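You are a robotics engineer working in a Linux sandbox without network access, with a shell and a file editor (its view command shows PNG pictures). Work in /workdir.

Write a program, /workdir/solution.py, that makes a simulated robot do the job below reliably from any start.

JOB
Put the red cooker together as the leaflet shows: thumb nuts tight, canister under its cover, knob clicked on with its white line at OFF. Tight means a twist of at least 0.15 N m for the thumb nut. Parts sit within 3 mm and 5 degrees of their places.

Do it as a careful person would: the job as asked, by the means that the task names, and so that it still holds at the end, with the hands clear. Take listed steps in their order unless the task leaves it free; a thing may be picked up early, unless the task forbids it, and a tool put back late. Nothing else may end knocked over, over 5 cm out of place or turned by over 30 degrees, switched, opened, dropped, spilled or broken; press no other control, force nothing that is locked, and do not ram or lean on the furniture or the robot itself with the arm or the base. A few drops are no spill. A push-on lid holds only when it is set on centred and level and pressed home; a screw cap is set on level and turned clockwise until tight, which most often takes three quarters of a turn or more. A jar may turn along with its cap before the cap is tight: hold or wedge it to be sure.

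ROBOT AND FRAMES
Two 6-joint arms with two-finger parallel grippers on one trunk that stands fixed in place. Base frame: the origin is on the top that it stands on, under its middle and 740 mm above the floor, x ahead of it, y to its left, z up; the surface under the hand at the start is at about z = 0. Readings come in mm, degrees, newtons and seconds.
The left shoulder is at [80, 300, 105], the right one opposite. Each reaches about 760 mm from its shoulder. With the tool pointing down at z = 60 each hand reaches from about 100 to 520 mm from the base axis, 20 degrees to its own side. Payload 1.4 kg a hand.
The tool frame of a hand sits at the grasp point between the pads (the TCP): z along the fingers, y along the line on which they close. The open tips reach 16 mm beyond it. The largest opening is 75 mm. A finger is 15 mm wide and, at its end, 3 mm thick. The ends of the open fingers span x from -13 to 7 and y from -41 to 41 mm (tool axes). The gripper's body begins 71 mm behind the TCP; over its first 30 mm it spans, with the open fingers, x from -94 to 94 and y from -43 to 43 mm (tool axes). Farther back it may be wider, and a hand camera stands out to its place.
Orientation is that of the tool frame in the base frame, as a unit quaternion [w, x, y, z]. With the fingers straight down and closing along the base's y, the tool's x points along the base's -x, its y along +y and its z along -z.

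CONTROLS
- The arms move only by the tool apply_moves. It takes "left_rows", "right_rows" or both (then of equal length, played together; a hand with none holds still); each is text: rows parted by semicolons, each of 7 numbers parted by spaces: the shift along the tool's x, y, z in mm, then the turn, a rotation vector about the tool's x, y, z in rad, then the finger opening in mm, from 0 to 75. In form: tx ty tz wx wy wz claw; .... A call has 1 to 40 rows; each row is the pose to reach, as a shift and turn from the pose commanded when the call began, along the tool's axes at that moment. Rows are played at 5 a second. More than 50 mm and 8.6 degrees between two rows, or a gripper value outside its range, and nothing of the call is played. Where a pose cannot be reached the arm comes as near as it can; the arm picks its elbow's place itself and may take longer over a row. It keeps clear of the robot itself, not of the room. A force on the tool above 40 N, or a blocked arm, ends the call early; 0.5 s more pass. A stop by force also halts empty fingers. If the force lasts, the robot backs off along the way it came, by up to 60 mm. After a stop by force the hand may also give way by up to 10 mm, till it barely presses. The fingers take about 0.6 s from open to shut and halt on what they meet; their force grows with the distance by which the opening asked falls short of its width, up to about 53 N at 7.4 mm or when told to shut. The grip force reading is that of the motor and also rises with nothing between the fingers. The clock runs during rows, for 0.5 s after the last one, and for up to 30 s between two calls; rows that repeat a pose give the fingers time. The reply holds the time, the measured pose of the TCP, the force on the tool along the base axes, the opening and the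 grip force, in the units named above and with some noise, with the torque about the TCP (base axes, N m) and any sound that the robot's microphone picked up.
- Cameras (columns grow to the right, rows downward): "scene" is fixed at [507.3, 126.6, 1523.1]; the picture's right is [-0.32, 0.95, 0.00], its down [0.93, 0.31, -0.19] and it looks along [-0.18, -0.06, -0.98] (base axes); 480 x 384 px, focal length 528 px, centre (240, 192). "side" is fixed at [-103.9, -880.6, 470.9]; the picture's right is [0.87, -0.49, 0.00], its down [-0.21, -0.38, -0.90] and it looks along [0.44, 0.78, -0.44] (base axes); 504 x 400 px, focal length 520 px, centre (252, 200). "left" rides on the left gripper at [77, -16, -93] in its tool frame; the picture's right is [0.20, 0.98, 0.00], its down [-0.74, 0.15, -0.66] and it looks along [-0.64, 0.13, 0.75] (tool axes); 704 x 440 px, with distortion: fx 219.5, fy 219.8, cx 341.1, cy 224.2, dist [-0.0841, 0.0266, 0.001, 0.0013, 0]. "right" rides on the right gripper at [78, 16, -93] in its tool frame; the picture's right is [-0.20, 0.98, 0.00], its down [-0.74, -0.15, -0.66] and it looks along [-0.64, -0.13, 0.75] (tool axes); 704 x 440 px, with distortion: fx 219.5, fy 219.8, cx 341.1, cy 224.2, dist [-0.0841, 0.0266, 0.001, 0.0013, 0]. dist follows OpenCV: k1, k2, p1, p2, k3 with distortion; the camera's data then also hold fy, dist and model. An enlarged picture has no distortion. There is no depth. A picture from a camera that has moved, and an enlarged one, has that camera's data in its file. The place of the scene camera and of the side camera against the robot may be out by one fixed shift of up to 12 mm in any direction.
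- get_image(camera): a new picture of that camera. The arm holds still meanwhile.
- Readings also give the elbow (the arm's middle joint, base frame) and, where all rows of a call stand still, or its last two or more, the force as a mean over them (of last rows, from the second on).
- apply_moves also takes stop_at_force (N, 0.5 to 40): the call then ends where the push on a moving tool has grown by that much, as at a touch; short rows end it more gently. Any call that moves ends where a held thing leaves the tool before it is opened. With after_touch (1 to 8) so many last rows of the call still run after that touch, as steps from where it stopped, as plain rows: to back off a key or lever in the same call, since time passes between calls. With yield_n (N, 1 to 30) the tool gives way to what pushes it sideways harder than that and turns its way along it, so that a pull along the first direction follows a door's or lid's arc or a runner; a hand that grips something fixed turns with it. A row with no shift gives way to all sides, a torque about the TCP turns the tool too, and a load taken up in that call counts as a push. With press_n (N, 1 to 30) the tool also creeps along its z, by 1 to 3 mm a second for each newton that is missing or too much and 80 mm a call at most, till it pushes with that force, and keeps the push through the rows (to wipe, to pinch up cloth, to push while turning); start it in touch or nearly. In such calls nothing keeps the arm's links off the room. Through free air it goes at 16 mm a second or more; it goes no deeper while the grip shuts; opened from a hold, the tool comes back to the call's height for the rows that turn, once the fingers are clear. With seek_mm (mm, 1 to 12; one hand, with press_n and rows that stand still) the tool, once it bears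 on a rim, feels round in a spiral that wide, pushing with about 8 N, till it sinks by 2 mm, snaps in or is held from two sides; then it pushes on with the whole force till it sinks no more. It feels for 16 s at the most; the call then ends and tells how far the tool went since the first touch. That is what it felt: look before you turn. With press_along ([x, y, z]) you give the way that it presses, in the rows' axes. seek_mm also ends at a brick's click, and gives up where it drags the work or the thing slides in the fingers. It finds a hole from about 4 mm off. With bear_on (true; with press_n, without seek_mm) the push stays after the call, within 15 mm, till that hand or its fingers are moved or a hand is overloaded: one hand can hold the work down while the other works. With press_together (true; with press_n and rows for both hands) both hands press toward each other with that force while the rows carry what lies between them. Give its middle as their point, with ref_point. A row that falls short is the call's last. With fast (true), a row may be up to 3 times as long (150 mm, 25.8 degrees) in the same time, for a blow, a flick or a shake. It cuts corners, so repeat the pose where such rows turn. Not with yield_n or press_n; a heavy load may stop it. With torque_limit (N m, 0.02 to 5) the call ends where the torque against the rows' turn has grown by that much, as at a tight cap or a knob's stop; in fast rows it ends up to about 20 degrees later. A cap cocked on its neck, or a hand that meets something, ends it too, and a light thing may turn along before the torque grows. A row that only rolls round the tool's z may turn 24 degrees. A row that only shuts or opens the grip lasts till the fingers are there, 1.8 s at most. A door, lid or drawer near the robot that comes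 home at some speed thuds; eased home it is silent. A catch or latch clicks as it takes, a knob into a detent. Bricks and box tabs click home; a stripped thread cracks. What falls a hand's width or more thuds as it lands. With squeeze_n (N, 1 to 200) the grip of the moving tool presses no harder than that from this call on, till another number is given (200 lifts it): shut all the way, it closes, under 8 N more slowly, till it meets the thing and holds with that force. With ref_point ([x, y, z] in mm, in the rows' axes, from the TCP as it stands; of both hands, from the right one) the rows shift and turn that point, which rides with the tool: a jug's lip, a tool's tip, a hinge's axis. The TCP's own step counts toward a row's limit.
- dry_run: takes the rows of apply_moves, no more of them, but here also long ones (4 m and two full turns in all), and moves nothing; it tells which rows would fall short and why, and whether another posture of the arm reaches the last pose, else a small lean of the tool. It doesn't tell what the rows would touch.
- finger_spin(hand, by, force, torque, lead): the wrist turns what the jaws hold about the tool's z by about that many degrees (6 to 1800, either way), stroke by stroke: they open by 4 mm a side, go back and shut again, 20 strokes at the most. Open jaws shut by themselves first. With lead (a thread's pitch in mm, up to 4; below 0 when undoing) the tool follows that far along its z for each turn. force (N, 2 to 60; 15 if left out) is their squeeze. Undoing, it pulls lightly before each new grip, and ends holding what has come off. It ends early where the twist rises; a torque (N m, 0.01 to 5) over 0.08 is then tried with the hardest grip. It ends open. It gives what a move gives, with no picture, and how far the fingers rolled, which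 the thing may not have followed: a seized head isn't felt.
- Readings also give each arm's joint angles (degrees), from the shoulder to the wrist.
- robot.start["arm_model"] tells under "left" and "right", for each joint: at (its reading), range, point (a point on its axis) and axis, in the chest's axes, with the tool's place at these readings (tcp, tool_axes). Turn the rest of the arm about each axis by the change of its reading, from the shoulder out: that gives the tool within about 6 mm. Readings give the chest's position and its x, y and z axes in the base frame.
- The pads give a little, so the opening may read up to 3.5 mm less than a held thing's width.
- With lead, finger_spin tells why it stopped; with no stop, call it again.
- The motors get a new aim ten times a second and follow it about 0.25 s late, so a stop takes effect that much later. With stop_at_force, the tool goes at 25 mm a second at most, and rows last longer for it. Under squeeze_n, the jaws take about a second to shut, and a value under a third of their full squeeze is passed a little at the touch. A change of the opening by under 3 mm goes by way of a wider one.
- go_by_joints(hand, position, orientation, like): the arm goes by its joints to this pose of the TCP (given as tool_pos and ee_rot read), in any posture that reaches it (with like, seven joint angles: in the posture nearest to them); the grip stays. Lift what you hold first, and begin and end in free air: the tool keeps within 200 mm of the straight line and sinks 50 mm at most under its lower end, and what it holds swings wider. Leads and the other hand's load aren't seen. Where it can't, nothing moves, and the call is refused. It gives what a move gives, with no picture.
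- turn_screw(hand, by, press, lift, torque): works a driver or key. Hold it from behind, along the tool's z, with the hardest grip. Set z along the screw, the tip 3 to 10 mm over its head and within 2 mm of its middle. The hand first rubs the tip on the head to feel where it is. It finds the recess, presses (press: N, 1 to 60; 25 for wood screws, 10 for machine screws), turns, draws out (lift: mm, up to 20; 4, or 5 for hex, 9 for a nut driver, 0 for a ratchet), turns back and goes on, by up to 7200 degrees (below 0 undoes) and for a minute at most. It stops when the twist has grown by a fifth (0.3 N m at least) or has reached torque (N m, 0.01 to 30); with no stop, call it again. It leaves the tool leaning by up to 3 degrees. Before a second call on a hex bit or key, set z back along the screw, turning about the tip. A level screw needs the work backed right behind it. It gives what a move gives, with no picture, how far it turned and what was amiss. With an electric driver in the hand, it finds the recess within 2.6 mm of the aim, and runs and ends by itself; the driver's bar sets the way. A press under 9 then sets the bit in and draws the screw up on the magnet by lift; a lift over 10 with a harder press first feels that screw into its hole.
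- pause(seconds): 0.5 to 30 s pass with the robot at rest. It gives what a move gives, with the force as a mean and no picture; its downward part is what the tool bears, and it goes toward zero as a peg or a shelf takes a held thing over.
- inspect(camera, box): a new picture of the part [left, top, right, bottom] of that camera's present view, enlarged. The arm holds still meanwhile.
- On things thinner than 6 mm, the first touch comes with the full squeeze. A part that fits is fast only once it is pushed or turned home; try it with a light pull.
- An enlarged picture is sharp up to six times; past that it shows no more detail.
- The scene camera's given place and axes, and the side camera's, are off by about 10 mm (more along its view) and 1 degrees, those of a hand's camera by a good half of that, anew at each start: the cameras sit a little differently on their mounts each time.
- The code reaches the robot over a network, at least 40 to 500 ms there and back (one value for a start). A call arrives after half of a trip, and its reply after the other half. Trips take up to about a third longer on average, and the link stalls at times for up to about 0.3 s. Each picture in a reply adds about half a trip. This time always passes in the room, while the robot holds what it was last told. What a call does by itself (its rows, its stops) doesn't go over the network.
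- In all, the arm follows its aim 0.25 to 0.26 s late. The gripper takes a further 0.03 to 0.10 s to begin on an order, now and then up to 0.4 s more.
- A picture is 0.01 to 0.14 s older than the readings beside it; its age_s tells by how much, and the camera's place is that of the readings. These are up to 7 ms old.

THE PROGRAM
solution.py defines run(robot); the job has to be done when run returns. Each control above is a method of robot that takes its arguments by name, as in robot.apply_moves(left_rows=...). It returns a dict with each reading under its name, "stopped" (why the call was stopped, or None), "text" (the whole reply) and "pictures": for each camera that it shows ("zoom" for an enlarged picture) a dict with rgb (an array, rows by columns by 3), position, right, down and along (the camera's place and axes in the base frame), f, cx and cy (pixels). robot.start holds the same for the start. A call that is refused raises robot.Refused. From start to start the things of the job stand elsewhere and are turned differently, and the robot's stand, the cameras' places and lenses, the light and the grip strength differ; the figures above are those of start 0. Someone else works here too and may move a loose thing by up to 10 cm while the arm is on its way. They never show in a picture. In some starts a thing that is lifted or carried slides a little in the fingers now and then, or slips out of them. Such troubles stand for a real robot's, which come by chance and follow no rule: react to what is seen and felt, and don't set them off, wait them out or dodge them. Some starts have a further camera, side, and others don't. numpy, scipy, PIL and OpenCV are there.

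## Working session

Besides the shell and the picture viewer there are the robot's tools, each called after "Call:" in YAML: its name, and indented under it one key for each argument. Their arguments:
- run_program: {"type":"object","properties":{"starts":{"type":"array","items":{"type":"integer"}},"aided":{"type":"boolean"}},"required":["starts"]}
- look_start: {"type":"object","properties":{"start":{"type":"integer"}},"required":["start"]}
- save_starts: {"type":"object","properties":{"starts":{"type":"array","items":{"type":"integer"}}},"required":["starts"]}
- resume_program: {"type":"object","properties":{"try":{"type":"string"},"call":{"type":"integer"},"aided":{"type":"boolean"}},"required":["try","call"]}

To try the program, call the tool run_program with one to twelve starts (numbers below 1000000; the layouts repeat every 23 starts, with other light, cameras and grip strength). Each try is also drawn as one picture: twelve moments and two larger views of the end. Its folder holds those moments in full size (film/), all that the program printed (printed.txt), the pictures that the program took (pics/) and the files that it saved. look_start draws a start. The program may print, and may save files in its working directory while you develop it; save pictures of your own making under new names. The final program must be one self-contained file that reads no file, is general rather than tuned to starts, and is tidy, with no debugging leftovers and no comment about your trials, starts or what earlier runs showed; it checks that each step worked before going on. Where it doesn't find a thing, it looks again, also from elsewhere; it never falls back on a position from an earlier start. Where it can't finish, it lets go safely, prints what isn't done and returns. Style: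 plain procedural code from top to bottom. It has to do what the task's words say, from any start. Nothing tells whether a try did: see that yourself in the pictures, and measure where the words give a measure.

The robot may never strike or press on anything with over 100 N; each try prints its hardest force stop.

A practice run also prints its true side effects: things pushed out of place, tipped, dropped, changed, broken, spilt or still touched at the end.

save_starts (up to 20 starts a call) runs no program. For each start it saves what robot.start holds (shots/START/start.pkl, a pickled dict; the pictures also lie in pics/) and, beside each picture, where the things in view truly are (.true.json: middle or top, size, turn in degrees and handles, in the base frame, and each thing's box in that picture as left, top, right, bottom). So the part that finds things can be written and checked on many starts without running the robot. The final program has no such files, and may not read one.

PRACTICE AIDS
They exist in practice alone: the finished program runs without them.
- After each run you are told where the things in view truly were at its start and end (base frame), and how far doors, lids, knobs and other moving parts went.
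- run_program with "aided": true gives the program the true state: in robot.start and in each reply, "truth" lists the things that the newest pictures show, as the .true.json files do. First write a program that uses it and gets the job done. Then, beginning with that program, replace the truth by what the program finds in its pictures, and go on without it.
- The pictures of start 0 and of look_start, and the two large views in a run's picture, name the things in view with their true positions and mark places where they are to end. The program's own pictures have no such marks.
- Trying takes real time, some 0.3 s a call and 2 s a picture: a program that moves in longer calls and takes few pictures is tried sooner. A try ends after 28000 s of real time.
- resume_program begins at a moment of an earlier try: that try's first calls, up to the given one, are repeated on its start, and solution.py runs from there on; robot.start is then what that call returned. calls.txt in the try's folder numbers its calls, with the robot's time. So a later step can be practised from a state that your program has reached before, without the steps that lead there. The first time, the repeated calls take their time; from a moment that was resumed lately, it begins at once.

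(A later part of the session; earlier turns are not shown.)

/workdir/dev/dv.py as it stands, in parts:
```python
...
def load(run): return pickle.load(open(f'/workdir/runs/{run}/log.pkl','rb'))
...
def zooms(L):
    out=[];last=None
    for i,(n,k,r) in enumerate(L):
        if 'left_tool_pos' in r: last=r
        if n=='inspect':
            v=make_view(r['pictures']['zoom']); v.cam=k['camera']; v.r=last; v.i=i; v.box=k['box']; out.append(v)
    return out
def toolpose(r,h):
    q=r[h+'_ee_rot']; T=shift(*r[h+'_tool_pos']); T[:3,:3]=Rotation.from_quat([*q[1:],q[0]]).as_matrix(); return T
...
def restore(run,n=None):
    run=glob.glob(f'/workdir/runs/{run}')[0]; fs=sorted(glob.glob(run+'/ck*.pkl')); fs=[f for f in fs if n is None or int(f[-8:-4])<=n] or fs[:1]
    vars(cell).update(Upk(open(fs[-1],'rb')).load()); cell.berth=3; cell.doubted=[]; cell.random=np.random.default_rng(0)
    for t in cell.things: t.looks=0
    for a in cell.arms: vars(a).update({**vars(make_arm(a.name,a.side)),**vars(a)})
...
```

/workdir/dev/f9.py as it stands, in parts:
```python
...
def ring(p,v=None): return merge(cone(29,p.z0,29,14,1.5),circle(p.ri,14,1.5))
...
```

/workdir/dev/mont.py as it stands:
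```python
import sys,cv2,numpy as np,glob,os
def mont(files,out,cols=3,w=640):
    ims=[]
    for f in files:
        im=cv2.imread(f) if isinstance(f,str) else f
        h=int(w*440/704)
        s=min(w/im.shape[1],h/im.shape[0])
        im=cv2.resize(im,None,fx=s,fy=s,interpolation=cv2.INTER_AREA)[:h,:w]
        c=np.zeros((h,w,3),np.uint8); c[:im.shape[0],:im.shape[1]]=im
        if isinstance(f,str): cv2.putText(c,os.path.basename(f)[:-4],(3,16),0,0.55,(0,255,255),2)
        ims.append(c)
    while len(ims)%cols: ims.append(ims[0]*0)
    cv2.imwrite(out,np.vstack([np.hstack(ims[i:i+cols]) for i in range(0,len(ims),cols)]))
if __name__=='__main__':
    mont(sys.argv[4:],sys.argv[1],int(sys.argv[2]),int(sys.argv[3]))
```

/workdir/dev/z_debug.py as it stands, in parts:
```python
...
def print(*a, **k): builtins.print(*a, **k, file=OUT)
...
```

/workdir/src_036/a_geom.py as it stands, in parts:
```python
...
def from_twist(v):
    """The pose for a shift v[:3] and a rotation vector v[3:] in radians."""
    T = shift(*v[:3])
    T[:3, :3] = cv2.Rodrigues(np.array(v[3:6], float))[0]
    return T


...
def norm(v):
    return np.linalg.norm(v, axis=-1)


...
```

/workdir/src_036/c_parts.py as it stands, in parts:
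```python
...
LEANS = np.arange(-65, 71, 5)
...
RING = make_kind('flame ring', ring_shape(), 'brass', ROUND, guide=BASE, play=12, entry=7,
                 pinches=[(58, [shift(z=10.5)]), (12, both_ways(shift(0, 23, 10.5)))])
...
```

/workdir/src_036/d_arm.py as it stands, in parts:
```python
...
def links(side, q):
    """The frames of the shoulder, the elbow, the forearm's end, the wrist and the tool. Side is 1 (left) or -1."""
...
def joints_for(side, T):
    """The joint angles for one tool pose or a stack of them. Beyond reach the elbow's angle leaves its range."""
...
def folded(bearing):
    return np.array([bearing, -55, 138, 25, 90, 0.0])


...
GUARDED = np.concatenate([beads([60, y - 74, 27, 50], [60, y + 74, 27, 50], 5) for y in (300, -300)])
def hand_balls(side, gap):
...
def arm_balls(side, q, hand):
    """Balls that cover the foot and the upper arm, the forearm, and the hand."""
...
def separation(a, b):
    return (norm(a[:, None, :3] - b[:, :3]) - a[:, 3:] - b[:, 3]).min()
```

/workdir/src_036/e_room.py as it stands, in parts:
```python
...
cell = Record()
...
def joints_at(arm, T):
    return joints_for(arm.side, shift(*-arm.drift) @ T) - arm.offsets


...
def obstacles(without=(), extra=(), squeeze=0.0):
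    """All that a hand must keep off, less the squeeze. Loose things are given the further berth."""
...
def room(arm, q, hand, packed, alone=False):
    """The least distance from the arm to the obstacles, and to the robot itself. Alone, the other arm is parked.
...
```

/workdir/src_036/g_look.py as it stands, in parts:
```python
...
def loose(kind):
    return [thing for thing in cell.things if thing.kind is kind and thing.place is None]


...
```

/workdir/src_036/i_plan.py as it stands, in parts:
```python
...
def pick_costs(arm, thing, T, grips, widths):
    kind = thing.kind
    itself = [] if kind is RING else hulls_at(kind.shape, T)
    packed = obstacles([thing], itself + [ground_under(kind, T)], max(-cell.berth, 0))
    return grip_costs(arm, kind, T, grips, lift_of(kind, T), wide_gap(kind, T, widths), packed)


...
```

```bash
cd /workdir/dev; tail -4 ../runs/038_start244/dev.txt | cut -c1-200; cat > p64.py <<'E'
from dv import *
import re
E=[]
for d in sorted(glob.glob('/workdir/runs/0[23]*_*')):
    if not os.path.exists(d+'/dev.txt') or "robot's body" not in open(d+'/dev.txt').read(): continue
    L=pickle.load(open(d+'/log.pkl','rb'))
    for e in L:
        t=e[3].get('text','') if isinstance(e[3],dict) else ''
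        if "robot's body" in t and e[1]=='apply_moves':
            h='left' if 'left_rows' in e[2] else 'right'; s=1 if h=='left' else -1
            q=joints_for(s,toolpose(e[3],h)); E.append((d[-12:],e[0],s,q))
            foot,fore,hand=arm_balls(s,q,hand_balls(s,75))
            D=norm(GUARDED[:,None,:3]-hand[:,:3])-GUARDED[:,3:]-hand[:,3]; i,j=np.unravel_index(D.argmin(),D.shape)
            print(d[-12:],e[0],h[0],q.round(),toolpose(e[3],h)[:3,3].round(),'guard %.0f'%D.min(),hand[j].round(),'foot %.0f'%separation(foot,hand),'pole hand %.0f fore %.0f up %.0f'%tuple((norm(b[:,:2])-b[:,3]).min() for b in (hand,fore,foot)),hand[(norm(hand[:,:2])-hand[:,3]).argmin()].round(),re.findall(r'short by (\S+)',t))
pickle.dump(E,open('../tmp/refus.pkl','wb'))
E
python3 p64.py | tr -s ' '; grep -l 'PLAN flame ring.* from \[ *3[0-9]\.' ../runs/0[23]*/dev.txt | while read f; do echo $f; grep 'PLAN flame ring' $f | cut -c1-150 | tr -s ' ' | head -3; done
```

```text
    guide = next(t for t in (cell.cooker, *mounted()) if t.kind is kind.guide)
StopIteration

[177] END t=774 cpu=187
/023_start37 410 l [ 81. -14. 131. 73. 84. 34.] [ 37. 170. 78.] guard -7 [ 61. 201. 66. 2.] foot 11 pole hand 80 fore 61 up 222 [ 52. 79. 127. 15.] ['12.0']
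/023_start37 424 l [121. -6. 129. 76. 99. -28.] [ 39. 174. 75.] guard -1 [ 28. 212. 64. 2.] foot 12 pole hand 71 fore 57 up 222 [-32. 78. 92. 13.] ['9.0']
/023_start37 438 l [ 75. -1. 126. 78. 77. 25.] [ 39. 170. 79.] guard -5 [ 65. 199. 65. 2.] foot 15 pole hand 80 fore 90 up 223 [ 62. 72. 106. 15.] ['4.0']
/023_start37 452 l [ 91. -22. 134. 70. 90. 29.] [ 36. 174. 77.] guard -5 [ 69. 197. 64. 2.] foot 13 pole hand 64 fore 38 up 221 [ 39. 66. 130. 13.] ['6.0']
/023_start37 466 r [ 88. 18. 104. 20. 68. -21.] [ 24. 154. 70.] guard 3 [ 53. 182. 60. 2.] foot 221 pole hand 54 fore 28 up 172 [71. 34. 87. 25.] ['7.0']
/023_start37 486 l [126. -9. 131. 76. 102. -38.] [ 42. 170. 78.] guard -4 [ 40. 210. 68. 2.] foot 5 pole hand 87 fore 78 up 222 [-26. 98. 111. 15.] ['3.0']
/023_start37 500 l [ 84. -17. 132. 71. 87. 37.] [ 37. 166. 76.] guard -6 [ 61. 197. 64. 2.] foot 13 pole hand 77 fore 51 up 221 [ 48. 78. 130. 15.] ['4.0']
/023_start37 514 l [123. -1. 127. 77. 101. -26.] [ 38. 171. 75.] guard -0 [ 28. 210. 65. 2.] foot 15 pole hand 70 fore 64 up 222 [-34. 75. 83. 13.] ['8.0']
/023_start37 528 r [ 88. 18. 102. 22. 67. -21.] [ 26. 157. 74.] guard 3 [ 54. 185. 64. 2.] foot 221 pole hand 57 fore 29 up 170 [73. 37. 91. 25.] ['9.0']
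/023_start37 539 l [ 70. -8. 131. 76. 76. 38.] [ 38. 168. 78.] guard -8 [ 56. 203. 64. 2.] foot 6 pole hand 98 fore 109 up 224 [ 60. 95. 121. 15.] ['10.0']
030_start129 464 l [124. 5. 125. 80. 97. -13.] [ 24. 188. 72.] guard 12 [ 6. 225. 63. 2.] foot 5 pole hand 70 fore 69 up 222 [-27. 79. 70. 13.] ['4.0']
/030_start55 95 r [ 117. -7. 60. 86. 94. -104.] [-32. -2. 390.] guard 331 [ -69. -116. 383. 13.] foot 173 pole hand 14 fore 52 up 221 [-11. -13. 356. 2.] ['19.0']
031_start136 84 r [123. -11. 60. 81. 91. -99.] [-67. -20. 422.] guard 358 [ -69. -124. 416. 15.] foot 178 pole hand 36 fore 87 up 222 [ 45. -42. 483. 25.] ['16.0']
031_start144 96 r [112. -12. 56. 78. 93. 92.] [-85. -37. 451.] guard 376 [ 2. -92. 443. 15.] foot 180 pole hand 15 fore 80 up 221 [ -2. -27. 520. 12.] ['15.0']
031_start153 97 r [ 115. -9. 67. 87. 91. -116.] [-33. -5. 364.] guard 301 [ -48. -124. 359. 13.] foot 173 pole hand 12 fore 42 up 221 [ -6. -13. 334. 2.] ['8.0']
038_start221 103 l [123. 6. 125. 80. 97. -12.] [ 25. 188. 72.] guard 12 [ 6. 224. 63. 2.] foot 5 pole hand 68 fore 64 up 222 [-23. 77. 70. 13.] ['4.0']
038_start221 116 l [123. 6. 125. 80. 97. -13.] [ 24. 189. 70.] guard 12 [ 5. 225. 61. 2.] foot 5 pole hand 70 fore 67 up 222 [-26. 79. 68. 13.] ['10.0']
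038_start221 129 l [123. 6. 125. 80. 97. -13.] [ 24. 187. 70.] guard 11 [ 6. 224. 61. 2.] foot 6 pole hand 68 fore 66 up 222 [-25. 78. 68. 13.] ['10.0']
038_start221 142 l [123. 5. 125. 80. 97. -13.] [ 25. 189. 72.] guard 12 [ 6. 225. 63. 2.] foot 5 pole hand 70 fore 66 up 222 [-25. 79. 70. 13.] ['12.0']
038_start221 155 l [123. 7. 125. 79. 97. -13.] [ 23. 187. 66.] guard 10 [ 5. 223. 57. 2.] foot 7 pole hand 69 fore 67 up 222 [-27. 77. 64. 13.] ['4.0']
038_start221 168 l [123. 6. 125. 80. 97. -13.] [ 24. 188. 71.] guard 12 [ 6. 224. 62. 2.] foot 6 pole hand 70 fore 68 up 222 [-27. 79. 69. 13.] ['10.0']
038_start221 181 l [123. 5. 125. 80. 98. -14.] [ 25. 189. 71.] guard 11 [ 7. 225. 63. 2.] foot 5 pole hand 71 fore 68 up 222 [-26. 80. 69. 13.] ['4.0']
038_start221 194 l [ 85. 11. 122. 78. 87. 4.] [ 59. 172. 58.] guard 3 [ 95. 189. 48. 2.] foot 19 pole hand 50 fore 43 up 201 [32. 54. 56. 13.] ['5.0']
038_start221 207 l [124. 6. 125. 80. 97. -13.] [ 23. 189. 70.] guard 12 [ 5. 226. 61. 2.] foot 5 pole hand 72 fore 72 up 222 [-29. 80. 68. 13.] ['9.0']
038_start221 220 l [ 85. 12. 122. 78. 87. 4.] [ 60. 171. 56.] guard 3 [ 96. 189. 46. 2.] foot 19 pole hand 50 fore 43 up 200 [32. 54. 54. 13.] ['4.0']
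038_start221 233 l [124. 6. 125. 80. 98. -13.] [ 24. 189. 71.] guard 12 [ 7. 226. 63. 2.] foot 5 pole hand 73 fore 71 up 222 [-29. 81. 68. 13.] ['3.0']
038_start244 123 l [122. 6. 125. 80. 97. -12.] [ 26. 190. 72.] guard 13 [ 6. 225. 64. 2.] foot 3 pole hand 68 fore 61 up 222 [-20. 78. 70. 13.] ['4.0']
038_start244 142 l [123. 11. 129. 72. 97. -13.] [ 24. 188. 35.] guard 3 [ 5. 224. 26. 2.] foot 3 pole hand 68 fore 64 up 204 [-24. 77. 31. 13.] ['4.0']
038_start244 145 l [123. 11. 129. 72. 97. -13.] [ 23. 187. 35.] guard 3 [ 4. 223. 26. 2.] foot 4 pole hand 68 fore 65 up 204 [-25. 77. 32. 13.] ['5.0']
../runs/023_start37/dev.txt
[407] PLAN flame ring left cost 1.3 from [ 35.26 164.45 4.94] tilt 0 to [361.03 74.42 81. ] seated True lean -10 w 58 t=1148 cpu=195
[421] PLAN flame ring left cost 4.0 from [ 32.64 166.11 1.51] tilt 0 to [361.03 74.42 81. ] seated True lean -20 w 58 t=1182 cpu=207
[435] PLAN flame ring left cost 4.7 from [ 35.38 165.09 2.39] tilt 0 to [361.03 74.42 81. ] seated True lean -25 w 58 t=1219 cpu=219
../runs/026_start60/dev.txt
[527] PLAN flame ring right cost 9.2 from [ 36.62 166.79 3.14] tilt 0 to [160. 86.38 4. ] seated False lean 45 w 12 t=1867 cpu=233
[550] PLAN flame ring left cost 0.0 from [162.6 90.28 2.31] tilt 1 to [362.67 73.76 81. ] seated True lean 10 w 58 t=1922 cpu=240
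../runs/030_start129/dev.txt
[461] PLAN flame ring left cost 8.1 from [ 36.24 167.33 3.04] tilt 0 to [160. 148.1 4. ] seated False lean -30 w 12 t=1986 cpu=188
[475] PLAN flame ring right cost 9.0 from [ 35.05 166.74 3.38] tilt 0 to [130. 118.1 4. ] seated False lean 45 w 12 t=2095 cpu=231
[502] PLAN flame ring left cost 0.0 from [130.74 121.09 3.66] tilt 1 to [363.04 75.44 81. ] seated True lean 10 w 58 t=2158 cpu=240
../runs/038_start221/dev.txt
[98] PLAN flame ring left cost 5.7 from [ 36.66 166.87 2.73] tilt 0 to [362.59 74.42 81. ] seated True lean -30 w 12 t=442 cpu=140
[113] PLAN flame ring left cost 8.6 from [ 35.65 165.48 3.68] tilt 0 to [362.59 74.42 81. ] seated True lean -30 w 12 t=552 cpu=169
[126] PLAN flame ring left cost 11.6 from [ 35.39 165.78 3.33] tilt 0 to [362.59 74.42 81. ] seated True lean -30 w 12 t=642 cpu=194
../runs/038_start244/dev.txt
[118] PLAN flame ring left cost 5.8 from [ 38.47 169.29 3.53] tilt 0 to [364.13 74.12 81. ] seated True lean -30 w 12 t=497 cpu=149
[133] PLAN flame ring left cost 8.4 from [ 35.69 164.38 3.38] tilt 0 to [364.13 74.12 81. ] seated True lean -30 w 12 t=603 cpu=173
[162] PLAN flame ring left cost 0.3 from [158.78 179.86 1.6 ] tilt 1 to [364.13 74.12 81. ] seated True lean 5 w 58 t=725 cpu=184
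```

```bash
cd /workdir/dev; cat > p65.py <<'E'
from dv import *
for run,n in (('038_start221',98),('038_start244',118),('030_start129',475)):
    restore(run,n); ring=loose(RING)[0]; Lf,Rt=cell.arms
    print(run,Lf.parked[0],Rt.parked[0])
    for b in (-45,-25,0,20):
        Lf.parked=folded(b)
        c,T=pick_costs(Rt,ring,ring.T,RING.grips,RING.widths); c=c+RING.dislike; k=c.argmin()
        q=joints_at(Rt,T[k]@RING.grips[k])
        print('  ',b,np.isfinite(c).sum(),c[k].round(1),RING.widths[k],LEANS[k%len(LEANS)],q.round(),np.round(room(Rt,q,hand_balls(-1,33),obstacles([ring]),True)))
L=pickle.load(open('../runs/038_start221/log.pkl','rb'))+pickle.load(open('../runs/038_start244/log.pkl','rb'))
for e in L:
    if e[1]=='apply_moves' and "robot's body" in e[3]['text']:
        A=links(1,e[4][0][0])[-1]; rows=[np.array(r.split(),float) for r in e[2]['left_rows'].split(';')]
        print(e[0],A[:3,3].round(),*[(A@from_twist(r[:6]))[:3,3].round() for r in rows],'->',e[3]['left_tool_pos'],rows[0][6],[l[50:] for l in e[3]['text'].split('\n') if 'body' in l][0].replace("the arm would meet the robot's body",''))
E
python3 p65.py | tr -s ' '
```

```text
038_start221 -45.0 -45.0
 -45 0 inf 58 -65 [71. 71. 51. 86. 25. 59.] [-55. -36.]
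 -25 2 4.5 12 40 [ 88. 21. 107. 18. 60. -33.] [10. 1.]
 0 5 3.0 12 30 [ 96. 29. 92. 39. 110. 54.] [10. 4.]
 20 6 2.7 12 0 [ 97. 36. 80. 63. 86. -107.] [10. 3.]
038_start244 -45.0 -45.0
 -45 0 inf 58 -65 [71. 74. 44. 91. 26. 57.] [-54. -39.]
 -25 1 6.3 12 45 [ 86. 20. 111. 12. 56. -34.] [11. 0.]
 0 3 3.5 12 30 [ 96. 29. 92. 39. 110. 52.] [10. 1.]
 20 4 3.2 12 0 [ 97. 36. 79. 63. 86. -108.] [11. 1.]
030_start129 -45.0 -45.0
 -45 0 inf 58 -65 [ 79. 92. -42. 187. 51. 21.] [-3. 29.]
 -25 1 6.1 12 45 [ 87. 20. 113. 9. 58. -31.] [10. 1.]
 0 3 2.9 12 30 [ 97. 29. 91. 40. 111. 56.] [9. 4.]
 20 4 2.6 12 0 [ 97. 37. 79. 63. 86. -105.] [9. 2.]
103 [ 24. 188. 81.] [ 23. 188. 73.] [ 23. 188. 65.] [ 23. 187. 58.] [ 23. 187. 50.] [ 23. 187. 43.] [ 23. 187. 43.] -> [25.2, 188.0, 71.9] 33.0 rm can: row 2 (row 2: ; short by 4.0 mm and 0.0 degrees)
116 [ 23. 187. 82.] [ 23. 187. 74.] [ 23. 187. 66.] [ 23. 187. 58.] [ 23. 187. 50.] [ 23. 187. 42.] [ 23. 187. 42.] -> [23.5, 189.0, 69.8] 33.0 rm can: row 3 (row 3: ; short by 10.0 mm and 0.0 degrees)
129 [ 23. 187. 81.] [ 23. 187. 73.] [ 23. 187. 66.] [ 23. 187. 58.] [ 23. 187. 50.] [ 23. 187. 43.] [ 23. 187. 43.] -> [24.2, 187.4, 70.1] 33.0 rm can: row 3 (row 3: ; short by 10.0 mm and 0.0 degrees)
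142 [ 23. 187. 81.] [ 23. 187. 74.] [ 23. 187. 66.] [ 23. 187. 58.] [ 23. 187. 50.] [ 23. 187. 43.] [ 23. 187. 43.] -> [24.6, 188.7, 71.9] 33.0 rm can: row 3 (row 3: ; short by 12.0 mm and 0.0 degrees)
155 [ 23. 187. 81.] [ 23. 187. 74.] [ 23. 187. 66.] [ 23. 187. 58.] [ 23. 187. 50.] [ 23. 187. 43.] [ 23. 187. 43.] -> [23.0, 187.0, 66.0] 33.0 rm can: row 3 (row 3: ; short by 4.0 mm and 0.0 degrees)
168 [ 23. 187. 81.] [ 23. 187. 74.] [ 23. 187. 66.] [ 23. 187. 58.] [ 23. 187. 50.] [ 23. 187. 43.] [ 23. 187. 43.] -> [24.2, 187.7, 71.1] 33.0 rm can: row 3 (row 3: ; short by 10.0 mm and 0.0 degrees)
181 [ 23. 187. 81.] [ 23. 187. 74.] [ 23. 187. 66.] [ 23. 187. 58.] [ 23. 187. 50.] [ 24. 188. 43.] [ 24. 188. 43.] -> [25.2, 188.8, 71.4] 33.0 rm can: row 2 (row 2: ; short by 4.0 mm and 0.0 degrees)
194 [ 61. 161. 82.] [ 60. 164. 74.] [ 60. 166. 66.] [ 60. 168. 58.] [ 60. 171. 51.] [ 59. 173. 43.] [ 59. 173. 43.] -> [59.1, 171.6, 57.7] 33.0 rm can: row 4 (row 4: ; short by 5.0 mm and 0.0 degrees)
207 [ 22. 189. 81.] [ 22. 188. 73.] [ 23. 188. 66.] [ 23. 188. 58.] [ 23. 188. 50.] [ 24. 188. 42.] [ 24. 188. 42.] -> [22.6, 189.0, 70.4] 33.0 rm can: row 3 (row 3: ; short by 9.0 mm and 0.0 degrees)
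220 [ 61. 161. 82.] [ 60. 163. 74.] [ 60. 166. 66.] [ 60. 168. 58.] [ 60. 170. 51.] [ 60. 173. 43.] [ 60. 173. 43.] -> [59.7, 171.4, 56.1] 33.0 rm can: row 4 (row 4: ; short by 4.0 mm and 0.0 degrees)
233 [ 22. 189. 81.] [ 23. 189. 73.] [ 23. 188. 66.] [ 23. 188. 58.] [ 23. 188. 50.] [ 24. 188. 42.] [ 24. 188. 42.] -> [23.8, 189.3, 71.4] 33.0 rm can: row 2 (row 2: ; short by 3.0 mm and 0.0 degrees)
123 [ 25. 191. 82.] [ 24. 190. 74.] [ 24. 189. 66.] [ 23. 188. 58.] [ 23. 187. 51.] [ 22. 186. 43.] [ 22. 186. 43.] -> [25.5, 189.7, 72.5] 33.0 rm can: row 2 (row 2: ; short by 4.0 mm and 0.0 degrees)
142 [ 21. 185. 27.] [ 22. 187. 32.] [ 24. 189. 37.] [ 24. 189. 41.] [ 24. 189. 46.] [ 24. 189. 50.] [ 24. 189. 55.] [ 24. 189. 59.] [ 24. 189. 59.] -> [23.6, 187.6, 34.8] 0.0 rm can: row 3 (row 3: ; short by 4.0 mm and 0.0 degrees)
145 [ 24. 188. 35.] [ 23. 187. 39.] [ 23. 187. 43.] [ 23. 187. 48.] [ 23. 187. 52.] [ 23. 187. 56.] [ 23. 187. 61.] [ 23. 187. 65.] [ 23. 187. 65.] -> [23.1, 187.3, 34.9] 0.0 rm can: row 1 (row 1: ; short by 5.0 mm and 0.0 degrees)
```

```bash
cd /workdir; wc -l src/*; cat src/e_room.py src/f_move.py
```

```text
  210 src/a_geom.py
  122 src/b_fit.py
  165 src/c_parts.py
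  109 src/d_arm.py
  125 src/e_room.py
  220 src/f_move.py
  217 src/g_look.py
  240 src/h_survey.py
  183 src/i_plan.py
  560 src/j_job.py
 2151 total


# ---------------------------------------------------------------- what is known of the room

cell = Record()
BERTH = 3


class Setback(Exception):
    """A step did not work out and has to be taken again."""


def make_arm(name, side):
    """The true joint angles differ from the read ones by the offsets, and the whole hand is off by the drift.

    For the readings to come out as wanted, the motors have to aim beyond them by the sag.
    """
    zero = np.zeros(6)
    return Record(name=name, side=side, offsets=zero, drift=np.zeros(3), read=zero, want=zero, sag=zero, aim=zero,
                  swaying=False, in_step=False, parked=folded(-45), failures=[], open_hand=hand_balls(side, 75),
                  gap=75.0, held=None, width=0.0, grip=EYE, first_grip=EYE, steady_grip=EYE, steady_score=0.0,
                  given_mount=EYE, seen_mount=EYE, mount=EYE)


def make_thing(kind, T):
    """Once a thing is mounted, its place is its pose in the cooker's frame. Looks count from the last grasp."""
    return Record(kind=kind, T=T, place=None, looks=0)


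def other(arm):
    return cell.arms[arm is cell.arms[0]]


def pose_at(arm, q):
    """The tool's true pose when the joints read q."""
    return shift(*arm.drift) @ links(arm.side, q + arm.offsets)[-1]


def joints_at(arm, T):
    return joints_for(arm.side, shift(*-arm.drift) @ T) - arm.offsets


def tool(arm):
    return pose_at(arm, arm.read)


def body_at(arm, q, hand):
    foot, forearm, balls = arm_balls(arm.side, q + arm.offsets, hand)
    return foot, forearm + [*arm.drift, 0], balls + [*arm.drift, 0]


def middle_of(thing):
    return carry(thing.T, thing.kind.middle)


def on_edge(kind, T):
    """Whether this is a prong that stands upright."""
    return kind is PRONG and tilt_of(T) < 38


def forget(thing):
    cell.things = [t for t in cell.things if t is not thing or t.place is not None]


def hulls_at(m, T, swell=0.0):
    return [planes @ inv(T) - [0, 0, 0, swell] for planes in m.hulls]


def leaflet():
    """The space behind the cooker where the leaflet leans. Until the cooker is found, that may be anywhere."""
    profile, half = ((cell.foot, 0), (900, 0), (cell.foot + 200, 275), (900, 275)), 222 if cell.cooker else 900
    return hull([[x, cell.middle + y, z] for y in (-half, half) for x, z in profile])


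def footings():
    """The foot of the robot's pole and the foot plates of its arms."""
    return merge(cone(56, 0, 56, 65, 9), *[solid(rect(20, 100, y - 104, y + 104), 0, 8) for y in (300, -300)])


def fence():
    """The table, the walls behind and to the left, what stands to the right, the robot's fixed parts and the leaflet.

    Until the cooker is found, the whole table counts as being as high as it.
    """
    pole = merge(cone(40, 0, 40, 130, 9), moved(cone(30, 0, 80, 800, 9), shift(z=110) @ turn(1, -20)))
    back, left = np.max([(725, cell.middle + 580)] + [middle_of(thing)[:2] + 60 for thing in cell.things], 0)
    top, right = (-3, cell.middle - 720) if cell.cooker else (85, -560)
    planes = np.array([[0, 0, 1, -top], [-1, 0, 0, back], [0, -1, 0, left]], float)
    return [*planes[:, None], *merge(solid(rect(300, 900, -1500, right), 0, 180), footings(), pole, leaflet()).hulls]


def obstacles(without=(), extra=(), squeeze=0.0):
    """All that a hand must keep off, less the squeeze. Loose things are given the further berth."""
    hulls = fence() + cell.fixtures + list(extra)
    for thing in cell.things:
        if not any(thing is t for t in (*without, *[arm.held for arm in cell.arms])):
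            exact = thing.kind is COOKER or thing.place is not None
            hulls += hulls_at(thing.kind.shape, thing.T, -squeeze if exact else cell.berth)
    return bundle(hulls)


def room(arm, q, hand, packed, alone=False):
    """The least distance from the arm to the obstacles, and to the robot itself. Alone, the other arm is parked.

    The wrist also has to stay well before the shoulder's upright axis, where the arm would flip round.
    """
    foot, forearm, balls = body_at(arm, q, hand)
    moving, mate = np.r_[forearm, balls], other(arm)
    mate_balls = np.concatenate(body_at(mate, mate.parked if alone else mate.read, mate.open_hand[::2]))
    mate_balls[:, 3] += np.where(mate_balls[:, 2] > 110, 42, 20)
    read_foot, _, read_hand = arm_balls(arm.side, q, arm.open_hand)
    wrist = turn(2, arm.side * q[0]) @ shift(-60, -300 * arm.side) @ links(arm.side, q)[3]
    return (clearance(np.r_[foot[-2:], moving], packed),
            min(separation(foot, balls) + 8, separation(read_foot, read_hand) + 6, separation(GUARDED, read_hand),
                separation(moving, mate_balls), wrist[0, 3] - 30))


def bulk(arm):
    """Balls that cover the hand and what it holds."""
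    hand = hand_balls(arm.side, max(arm.gap, cell.reply[arm.name + '_finger_gap']))
    if arm.held is None:
        return hand
    points = arm.held.kind.shape.points
    points = carry(arm.grip, points[::len(points) // 70 + 1])
    return np.r_[hand, np.c_[points, np.full(len(points), 2.0)]]


# ---------------------------------------------------------------- moving

TUCKED = np.array([-15.0, 85, 65, 90])
OUTWARD = np.array([turn(1, -lean) for lean in np.arange(0, 60, 0.5)])


def call(control, **arguments):
    try:
        return getattr(cell.robot, control)(**arguments)
    except cell.robot.Refused as refusal:
        raise Setback(f'{control} was refused: {refusal}') from None


def ask(control, **arguments):
    """Call a control of the robot and take in its readings."""
    take_readings(call(control, **arguments))
    return cell.reply


def read_pose(reply, arm):
    T = shift(*reply[arm.name + '_tool_pos'])
    T[:3, :3] = Rotation.from_quat(np.roll(reply[arm.name + '_ee_rot'], -1)).as_matrix()
    return T


def take_readings(reply):
    cell.reply = reply
    for arm in cell.arms:
        arm.read = joints_for(arm.side, read_pose(reply, arm))


def finger_gap(arm):
    return cell.reply[arm.name + '_finger_gap']


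def push_on(arm):
    return cell.reply[arm.name + '_force'][2]


def start_afresh(arm):
    arm.aim, arm.want, arm.sag, arm.in_step = arm.read, arm.read, np.zeros(6), False


def play(arm, aims, pace=30.0, **options):
    """Lead the motors through these joint angles, by about pace mm a row. False if the arm was held up."""
    rows, degrees = [arm.aim], min(7.5, pace / 2)
    for aim in aims:
        poses = [links(arm.side, q)[-1] for q in np.linspace(rows[-1], aim, 7)]
        steps = [inv(a) @ b for a, b in zip(poses, poses[1:])]
        count = 6 * max(max(norm(D[:3, 3]) / pace, angle_of(D) / degrees) for D in steps)
        rows += list(np.linspace(rows[-1], aim, int(count) + 2)[1:])
    rows, arm.swaying = rows[1:] + rows[-1:], rows[-1][2] < 48
    for first in range(0, len(rows), 40):
        back = inv(links(arm.side, arm.aim)[-1])
        text = '; '.join(' '.join(f'{v:.5f}' for v in (*to_twist(back @ links(arm.side, q)[-1]), arm.gap))
                         for q in rows[first:first + 40])
        reply = ask('apply_moves', **{arm.name + '_rows': text}, **options)
        arm.aim = rows[first:first + 40][-1]
        if reply['stopped'] or 'out of reach' in reply['text']:
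            start_afresh(arm)
            return False
    return True


def follow(arm, path, pace=30.0, **options):
    """Go through these readings of the joints, allowing for the sag so far."""
    if leeway(path[-1]).min() < -1:
        raise Setback('the pose is out of reach')
    arm.want = path[-1]
    return play(arm, np.clip(np.array(path) + arm.sag, LOWEST + 0.5, HIGHEST - 0.5), pace, **options)


def straight(arm, goal, pace):
    """Joint angles along the straight line to the goal."""
    start = pose_at(arm, arm.want)
    way = to_twist(inv(start) @ goal)
    count = int(max(norm(way[:3]), 2 * np.degrees(norm(way[3:]))) / (0.7 * pace)) + 1
    return joints_at(arm, np.array([start @ from_twist(way * k / count) for k in range(1, count + 1)]))


def glide(arm, goal, pace=8.0, **options):
    """Go straight to a tool pose. Gives the way from where the tool came to rest to the goal."""
    if not follow(arm, straight(arm, goal, pace), pace, **options):
        raise Setback(f'the {arm.name} arm was held up')
    return goal[:3, 3] - tool(arm)[:3, 3]


def make_up(arm, miss):
    """From now on aim farther by this way, with the three big joints."""
    J = np.array([(pose_at(arm, arm.read + 0.01 * e) - tool(arm))[:3, 3] for e in np.eye(6)[:3]]).T * 100
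    arm.sag = arm.sag + np.r_[np.linalg.solve(J.T @ J + 0.02 * np.eye(3), J.T @ miss), 0, 0, 0]


def learn_sag(arm, gain):
    arm.sag = np.clip(arm.sag + gain * (arm.want - arm.read), -6, 6)


def settle(arm, goal):
    """Go to a tool pose in free air, and learn how far each joint sags there."""
    for _ in range(3):
        miss = glide(arm, goal, 12)
        if push_on(arm) > 12:
            raise Setback(f'the {arm.name} hand has met something')
        if norm(miss) < 2.5 and abs(arm.want - arm.read).max() < 1:
            break
        learn_sag(arm, 0.8)


def swoop(arm, goal, tolerance):
    """Come down onto a pose until it is met, each time by the same loop so that the joints' friction acts alike."""
    aside = turn(2, -arm.side * arm.read[0])[:3, 1]
    loop_poses = [shift(*(s * aside + h * UP)) @ goal for s, h in zip((0, 3, 3, 1, 0, 0, 0), (4, 8, 8, 6, 4, 2, 0))]
    for _ in range(5):
        if not follow(arm, joints_at(arm, np.array(loop_poses)), 10):
            raise Setback(f'the {arm.name} arm was held up')
        miss = (goal @ arm.grip - tool(arm) @ arm.grip)[:3, 3]
        if norm(miss[:2]) < tolerance and abs(miss[2]) < 1.3 and angle_of(inv(goal) @ tool(arm)) < 0.7:
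            break
        learn_sag(arm, 0.85)


def edge_over(arm, goal):
    """Make a short move sideways, against the joints' friction."""
    for _ in range(3):
        miss = glide(arm, goal, 4) * [1, 1, 0]
        if norm(miss) < 0.6:
            break
        make_up(arm, 0.8 * miss)


def set_gap(arm, gap, **options):
    arm.gap = float(np.clip(gap, 0, 75))
    play(arm, [arm.aim] * 3, **options)


def above(arm, T, height):
    """Joint angles with the tool so high above a pose, leaning outward no more than it must to keep the elbow bent."""
    bearing = np.degrees(np.arctan2(T[1, 3] - 300 * arm.side, T[0, 3] - 60))
    pivot, below = shift(*T[:3, 3]) @ turn(2, bearing), joints_at(arm, T)
    choices = joints_at(arm, shift(z=height) @ pivot @ OUTWARD @ inv(pivot) @ T)
    choices = choices[abs(choices[:, 0] - below[0]) < 30]
    kept = np.clip(leeway(below)[2] - 4, 0, 15)
    best = choices[np.argmax(np.minimum((leeway(choices) - [0, 0, kept, 0, 0, 0]).min(1), 3))]
    return np.clip(best, LOWEST + 2, HIGHEST - 2)


def hover(arm, T, height):
    """Joint angles about so high above a pose, and farther out if the hand needs room from its own arm."""
    outward = unit(np.r_[T[0, 3] - 60, T[1, 3] - 300 * arm.side, 0])
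    choices = [above(arm, shift(*out * outward) @ T, height) for out in (0, 10, 20, 30, 45)]
    hand, packed = bulk(arm), obstacles()
    return max(choices, key=lambda q: min(*room(arm, q, hand, packed), 8))


def route(arm, goal, margin):
    """The lowest way to the goal by the joints that keeps the margin from everything, else the clearest.

    Also gives by how much it falls short of the margin.
    """
    hand, packed, start = bulk(arm), obstacles(), arm.read
    ends = np.array([pose_at(arm, q) for q in (start, goal)])
    slack = np.array([room(arm, q, hand, packed) for q in (start, goal)])

    def way_out(k, height, tuck, stray):
        up = above(arm, ends[k], height) if height and ends[k][2, 2] < -0.5 else (start, goal)[k]
        out = up + np.r_[0, tuck * (TUCKED - up[1:5]), 0] + cell.random.normal(0, stray, 6) * [1, 1, 1, 1, 1, 2]
        return [up, np.clip(out, LOWEST + 2, HIGHEST - 2) if stray else out]

    def judge(path, to_beat):
        verdict = (False, 0.0)
        legs = [np.linspace(a, b, int(abs(b - a).max() / 4) + 2)[1:] for a, b in zip([start] + path, path)]
        for q in np.concatenate(legs):
            rooms, away = room(arm, q, hand, packed), norm(ends[:, :3, 3] - pose_at(arm, q)[:3, 3])
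            wanted = np.minimum([margin, 8], (slack - 2 + 0.3 * away[:, None]).min(0))
            verdict = bool((rooms < np.minimum(slack.min(0), 6) - 4).any()), max(verdict[1], *(wanted - rooms))
            if verdict >= to_beat:
                break
        return verdict

    plain = [(height, tuck, 0) for height, tuck in
             ((0, 0), (40, 0), (80, 0), (120, 0), (50, 0.3), (50, 0.6), (50, 1), (0, 0.5), (0, 1))]
    best, best_path = (True, 0.0), None
    for count, style in enumerate(plain + list(cell.random.uniform([0, 0, 4], [60, 0.8, 14], (300, 3)))):
        path = [start, *way_out(0, *style), *way_out(1, *style)[::-1], goal]
        path = [b for a, b in zip(path, path[1:]) if abs(b - a).max() > 1e-6] or [goal]
        verdict = judge(path, best)
        if verdict < best:
            best, best_path = verdict, path
        if best <= (False, 0 if count < len(plain) - 1 else margin * (0.3 + count / 200)):
            break
    if best_path is None:
        raise Setback(f'the {arm.name} arm has no clear way')
    return best_path, best[1]


def travel(arm, goal, margin=20.0):
    """Go to joint angles through free air. Out there, bring the record of the motors' aim back in step."""
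    path, shortfall = route(arm, goal, margin)
    if not follow(arm, path, 22 if arm.held or shortfall > margin / 3 else 36):
        raise Setback(f'the {arm.name} arm was held up')
    if not arm.in_step:
        T = links(arm.side, arm.aim)[-1]
        ask('go_by_joints', hand=arm.name, position=T[:3, 3].tolist(),
            orientation=np.roll(Rotation.from_matrix(T[:3, :3]).as_quat(), 1).tolist())
        arm.in_step = True


def park(arm, bearings=(-45, -25)):
    """Fold the arm away, at the first of the bearings where there is room."""
    hand, packed = bulk(arm), obstacles()
    arm.parked = folded(next((b for b in bearings if min(room(arm, folded(b), hand, packed)) > 20), 0))
    if abs(arm.parked - arm.read).max() > 8:
        travel(arm, arm.parked)


def park_both():
    for arm in cell.arms:
        park(arm)
```

```bash
cd /workdir; cat src/i_plan.py
```

```text
# ---------------------------------------------------------------- choosing hands and grips

def wide_gap(kind, T, width):
    """How far the fingers open to get round a part at pose T."""
    return np.minimum(75.0, width + kind.play + (0 if over_cooker(T[:3, 3]) else 9))


def strain(arm, poses, rise):
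    """How awkward each tool pose is, together with a straight rise from it. Infinite if out of reach."""
    q = joints_at(arm, np.stack([poses, shift(z=rise) @ poses]))
    spare = leeway(q).min(0) - [0, 0, 6, 0, 0, 2]
    cost = (np.maximum(0, 1 - spare / [10, 10, 30, 10, 10, 20]) ** 2).sum(-1) * 3 + ((q[0, ..., 4] - 90) / 45) ** 2
    for failed in arm.failures:
        cost = cost + 3 * np.exp(-(((poses - failed)[..., :2, :] * [3, 3, 3, 0.03]) ** 2).sum((-1, -2)))
    return np.where((spare.min(-1) > 1.5) & (poses[..., 2, 2] < -0.3), cost + (poses[..., 2, 1] / 0.3) ** 2, np.inf)


def crowding(arm, T, gap, packed):
    """How tight a tool pose is for the arm. Infinite if it would touch anything."""
    hand = hand_balls(arm.side, gap)
    outer, own = room(arm, joints_at(arm, T), hand, packed, alone=True)
    if outer < -1.5 or own < 0:
        return np.inf
    body = clearance(placed_balls(T, hand[hand[:, 2] < -40]), packed)
    return max(0, 1 - outer / 3) + 2 * max(0, 1 - body / 14) + max(0, 1 - own / 12)


def grip_costs(arm, kind, T, grips, rise, gaps=None, packed=None, sweep=0):
    """For each grip, the cost of holding a part at pose T with it, and the best of the poses that look like T.

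    With a sweep, the hand also has to be able to turn the part clockwise by so many of its periods.
    """
    alike = T @ kind.spins
    poses = alike[:, None] @ grips
    costs = strain(arm, poses, rise)
    if packed is not None:
        for spin, grip in zip(*np.nonzero(np.isfinite(costs))):
            costs[spin, grip] += crowding(arm, poses[spin, grip], gaps[grip], packed)
    costs = np.max([np.roll(costs, k, 0) for k in range(sweep + 1)], 0)
    return costs.min(0), alike[costs.argmin(0)]


def lift_of(kind, T):
    """How far a part has to rise straight to come free."""
    return kind.entry + 10 if kind is PRONG or carry(T, kind.corners)[:, 2].max() > 70 else 12


def ground_under(kind, T):
    """The plane of the table or board on which a part lies."""
    return np.array([[0, 0, 1, 2 - min(carry(T, kind.corners)[:, 2].min(), BOARD)]])


def pick_costs(arm, thing, T, grips, widths):
    kind = thing.kind
    itself = [] if kind is RING else hulls_at(kind.shape, T)
    packed = obstacles([thing], itself + [ground_under(kind, T)], max(-cell.berth, 0))
    return grip_costs(arm, kind, T, grips, lift_of(kind, T), wide_gap(kind, T, widths), packed)


def put_costs(arm, thing, T, seated, grips, widths, gone=()):
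    """At a seat, the hand must not lean so far that its camera cannot look down on the work."""
    kind = thing.kind
    costs, ends = grip_costs(arm, kind, T, grips, kind.entry + 9 if seated else 12, widths + kind.play,
                             obstacles([thing, *gone], [ground_under(kind, T)]), 3 if seated and kind is NUT else 0)
    return np.where(seated & (grips[:, 2, 0] < -0.6), np.inf, costs), ends


def tipping(kind, costs):
    """For each grip, the least cost of putting a part down leaning as for a nearby grip, and that grip."""
    tips = abs(LEANS[:, None] - LEANS)
    table = costs.reshape(-1, 1, len(LEANS)) + np.where(tips <= kind.tip, (tips / 12) ** 2, np.inf)
    return table.min(-1).ravel(), (table.argmin(-1) + len(LEANS) * np.arange(len(table))[:, None]).ravel()


def plan_carry(thing, start, end, seated):
    """The best arm and grip to take a thing from start to end in one go."""
    kind, plans = thing.kind, [Record(cost=np.inf)]
    for arm in cell.arms:
        picks, puts = [grip_costs(arm, kind, T, kind.grips, 0)[0] for T in (start, end)]
        to_pick = np.isfinite(picks + (puts if seated else tipping(kind, puts)[0]))
        to_put = to_pick if seated else np.isfinite(puts + tipping(kind, picks)[0])
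        if to_pick.any():
            starts = np.array([start] * len(picks))
            picks[to_pick], starts[to_pick] = pick_costs(arm, thing, start, kind.grips[to_pick], kind.widths[to_pick])
            puts[to_put] = put_costs(arm, thing, end, seated, kind.grips[to_put], kind.widths[to_put])[0]
            puts, leans = (puts, range(len(puts))) if seated else tipping(kind, puts)
            costs = picks + puts + kind.dislike
            k = costs.argmin()
            plans.append(Record(cost=costs[k], thing=thing, arm=arm, start=starts[k], end=end, seated=seated,
                                seat=None, grip=kind.grips[k], width=kind.widths[k],
                                tipped=kind.grips[leans[k]] @ inv(kind.grips[k])))
    return min(plans, key=lambda plan: plan.cost)


def free_spots(thing, rest):
    """Poses at which a thing can lie in this way on the table or a board, where these were seen to be bare."""
    kind, spots = thing.kind, []
    packed, bare_enough = obstacles(without=[thing]), 0.97 + 0.02 * (cell.berth - BERTH)
    reach = np.r_[np.ptp(carry(rest, kind.corners), axis=0)[:2] / 2 + 12, 0]
    patch = np.stack(np.meshgrid(*[np.linspace(-r, r, int(r / 4) + 1) for r in reach]), -1).reshape(-1, 3)
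    for x in range(130, 521, 30):
        for y in middle_of(cell.cooker)[1] + np.arange(-510, 511, 30):
            for yaw in range(0, kind.period if tilt_of(rest) < 1 else 360, 45):
                T = shift(x, y) @ turn(2, yaw)
                balls = np.c_[carry(shift(z=12) @ T, patch), np.full(len(patch), 10)]
                if cell.bare[plan_index(balls)].mean() > bare_enough and clearance(balls, packed) > 0:
                    spots.append(shift(z=BOARD / 2) @ T @ rest)
    return spots


def plan_relay(thing, goal, rest):
    """The best way to lay a thing on a free spot from where either hand can take it on.

    From upright it goes on to the goal, and from its side to upright.
    """
    kind, grips, widths, upright = thing.kind, thing.kind.grips, thing.kind.widths, tilt_of(rest) < 1
    picks = np.array([pick_costs(arm, thing, thing.T, grips, widths)[0] for arm in cell.arms]) + kind.dislike
    if upright:
        onward = np.array([put_costs(arm, thing, goal, True, grips, widths)[0] for arm in cell.arms]) + kind.dislike
    else:
        onward = np.where(grips[:, 2, 2] < -0.45, 0, np.inf)
    best, spots, hopes = Record(cost=np.inf), free_spots(thing, rest), []
    for T in spots:
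        there = np.array([grip_costs(arm, kind, T, grips, 15)[0] for arm in cell.arms])
        hopes.append((picks + [tipping(kind, c)[0] for c in there]).min() + (there + onward).min()
                     + norm(T[:3, 3] - thing.T[:3, 3]) / 1000)
    for rank, k in enumerate(np.argsort(hopes)[:30]):
        if hopes[k] + 0.1 * rank + 0.3 >= best.cost:
            break
        plan = plan_carry(thing, thing.T, spots[k], False)
        if plan.cost < best.cost:
            again = np.array([pick_costs(arm, thing, spots[k], grips, widths)[0] for arm in cell.arms])
            plan.cost += (again + onward).min()
            best = min(best, plan, key=lambda p: p.cost)
    best.cost += 2 if upright else 12
    return best


def plan_prongs(seats):
    """The first move of the cheapest series that fills the sockets. A prong may go from socket to socket."""
    holders = [holder_of(PRONG, seat) for seat in seats] + loose(PRONG)
    poses = [thing.T if thing else cell.cooker.T @ seats[k] for k, thing in enumerate(holders)]
    things = [thing or make_thing(PRONG, T) for thing, T in zip(holders, poses)]
    middles = [middle_of(thing) for thing in things]
    picks = [[pick_costs(arm, thing, thing.T, PRONG.grips, PRONG.widths)[0] for arm in cell.arms] for thing in things]
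    puts = [[put_costs(arm, thing, thing.T, True, PRONG.grips, PRONG.widths, loose(PRONG))[0] for arm in cell.arms]
            for thing in things[:4]]
    moves = (np.array(picks)[:, None] + puts + PRONG.dislike).min((2, 3)) + 2
    queue, done = [(0.0, [bool(thing) for thing in holders], [])], set()
    best = (sum(queue[0][1][:4]), 0.0, [])
    while queue:
        cost, filled, series = heapq.heappop(queue)
        best = max(best, (sum(filled[:4]), -cost, series))
        if tuple(filled) not in done:
            done.add(tuple(filled))
            for a, b in np.argwhere(np.isfinite(moves)).tolist():
                in_the_way = [k for k in np.flatnonzero(filled) if norm(middles[k] - middles[b]) < 50]
                if filled[a] and not filled[b] and set(in_the_way) <= {a}:
                    after = [(full and k != a) or k == b for k, full in enumerate(filled)]
                    heapq.heappush(queue, (cost + moves[a, b], after, series + [(a, b)]))
    if not best[2]:
        return Record(cost=np.inf)
    a, b = best[2][0]
    plan = plan_carry(holders[a], poses[a], poses[b], True)
    plan.seat = seats[b]
    return plan


def plan_step(kind, seats):
    """The next move that brings a loose part to an empty seat or nearer to it. One already at a seat goes first."""
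    pairs = [(thing, seat) for thing in loose(kind) for seat in seats if not holder_of(kind, seat)]
    begun = [(thing, seat) for thing, seat in pairs if (off_seat(kind, thing.T, seat) < [11, 30, 7]).all()]
    plans = [plan_prongs(seats)] if kind is PRONG and not begun else []
    for thing, seat in [] if plans else begun or pairs:
        end = cell.cooker.T @ seat
        plans.append(plan_carry(thing, shift(z=max(0, (thing.T - end)[2, 3])) @ end if begun else thing.T, end, True))
        plans[-1].seat = seat
    for rest, worth in zip(kind.rests, (3, 20)):
        if not begun and min(plan.cost for plan in plans) > (20 if kind is PRONG else worth):
            plans.append(plan_relay(pairs[0][0], cell.cooker.T @ pairs[0][1], rest))
    return min(plans, key=lambda plan: plan.cost)
```

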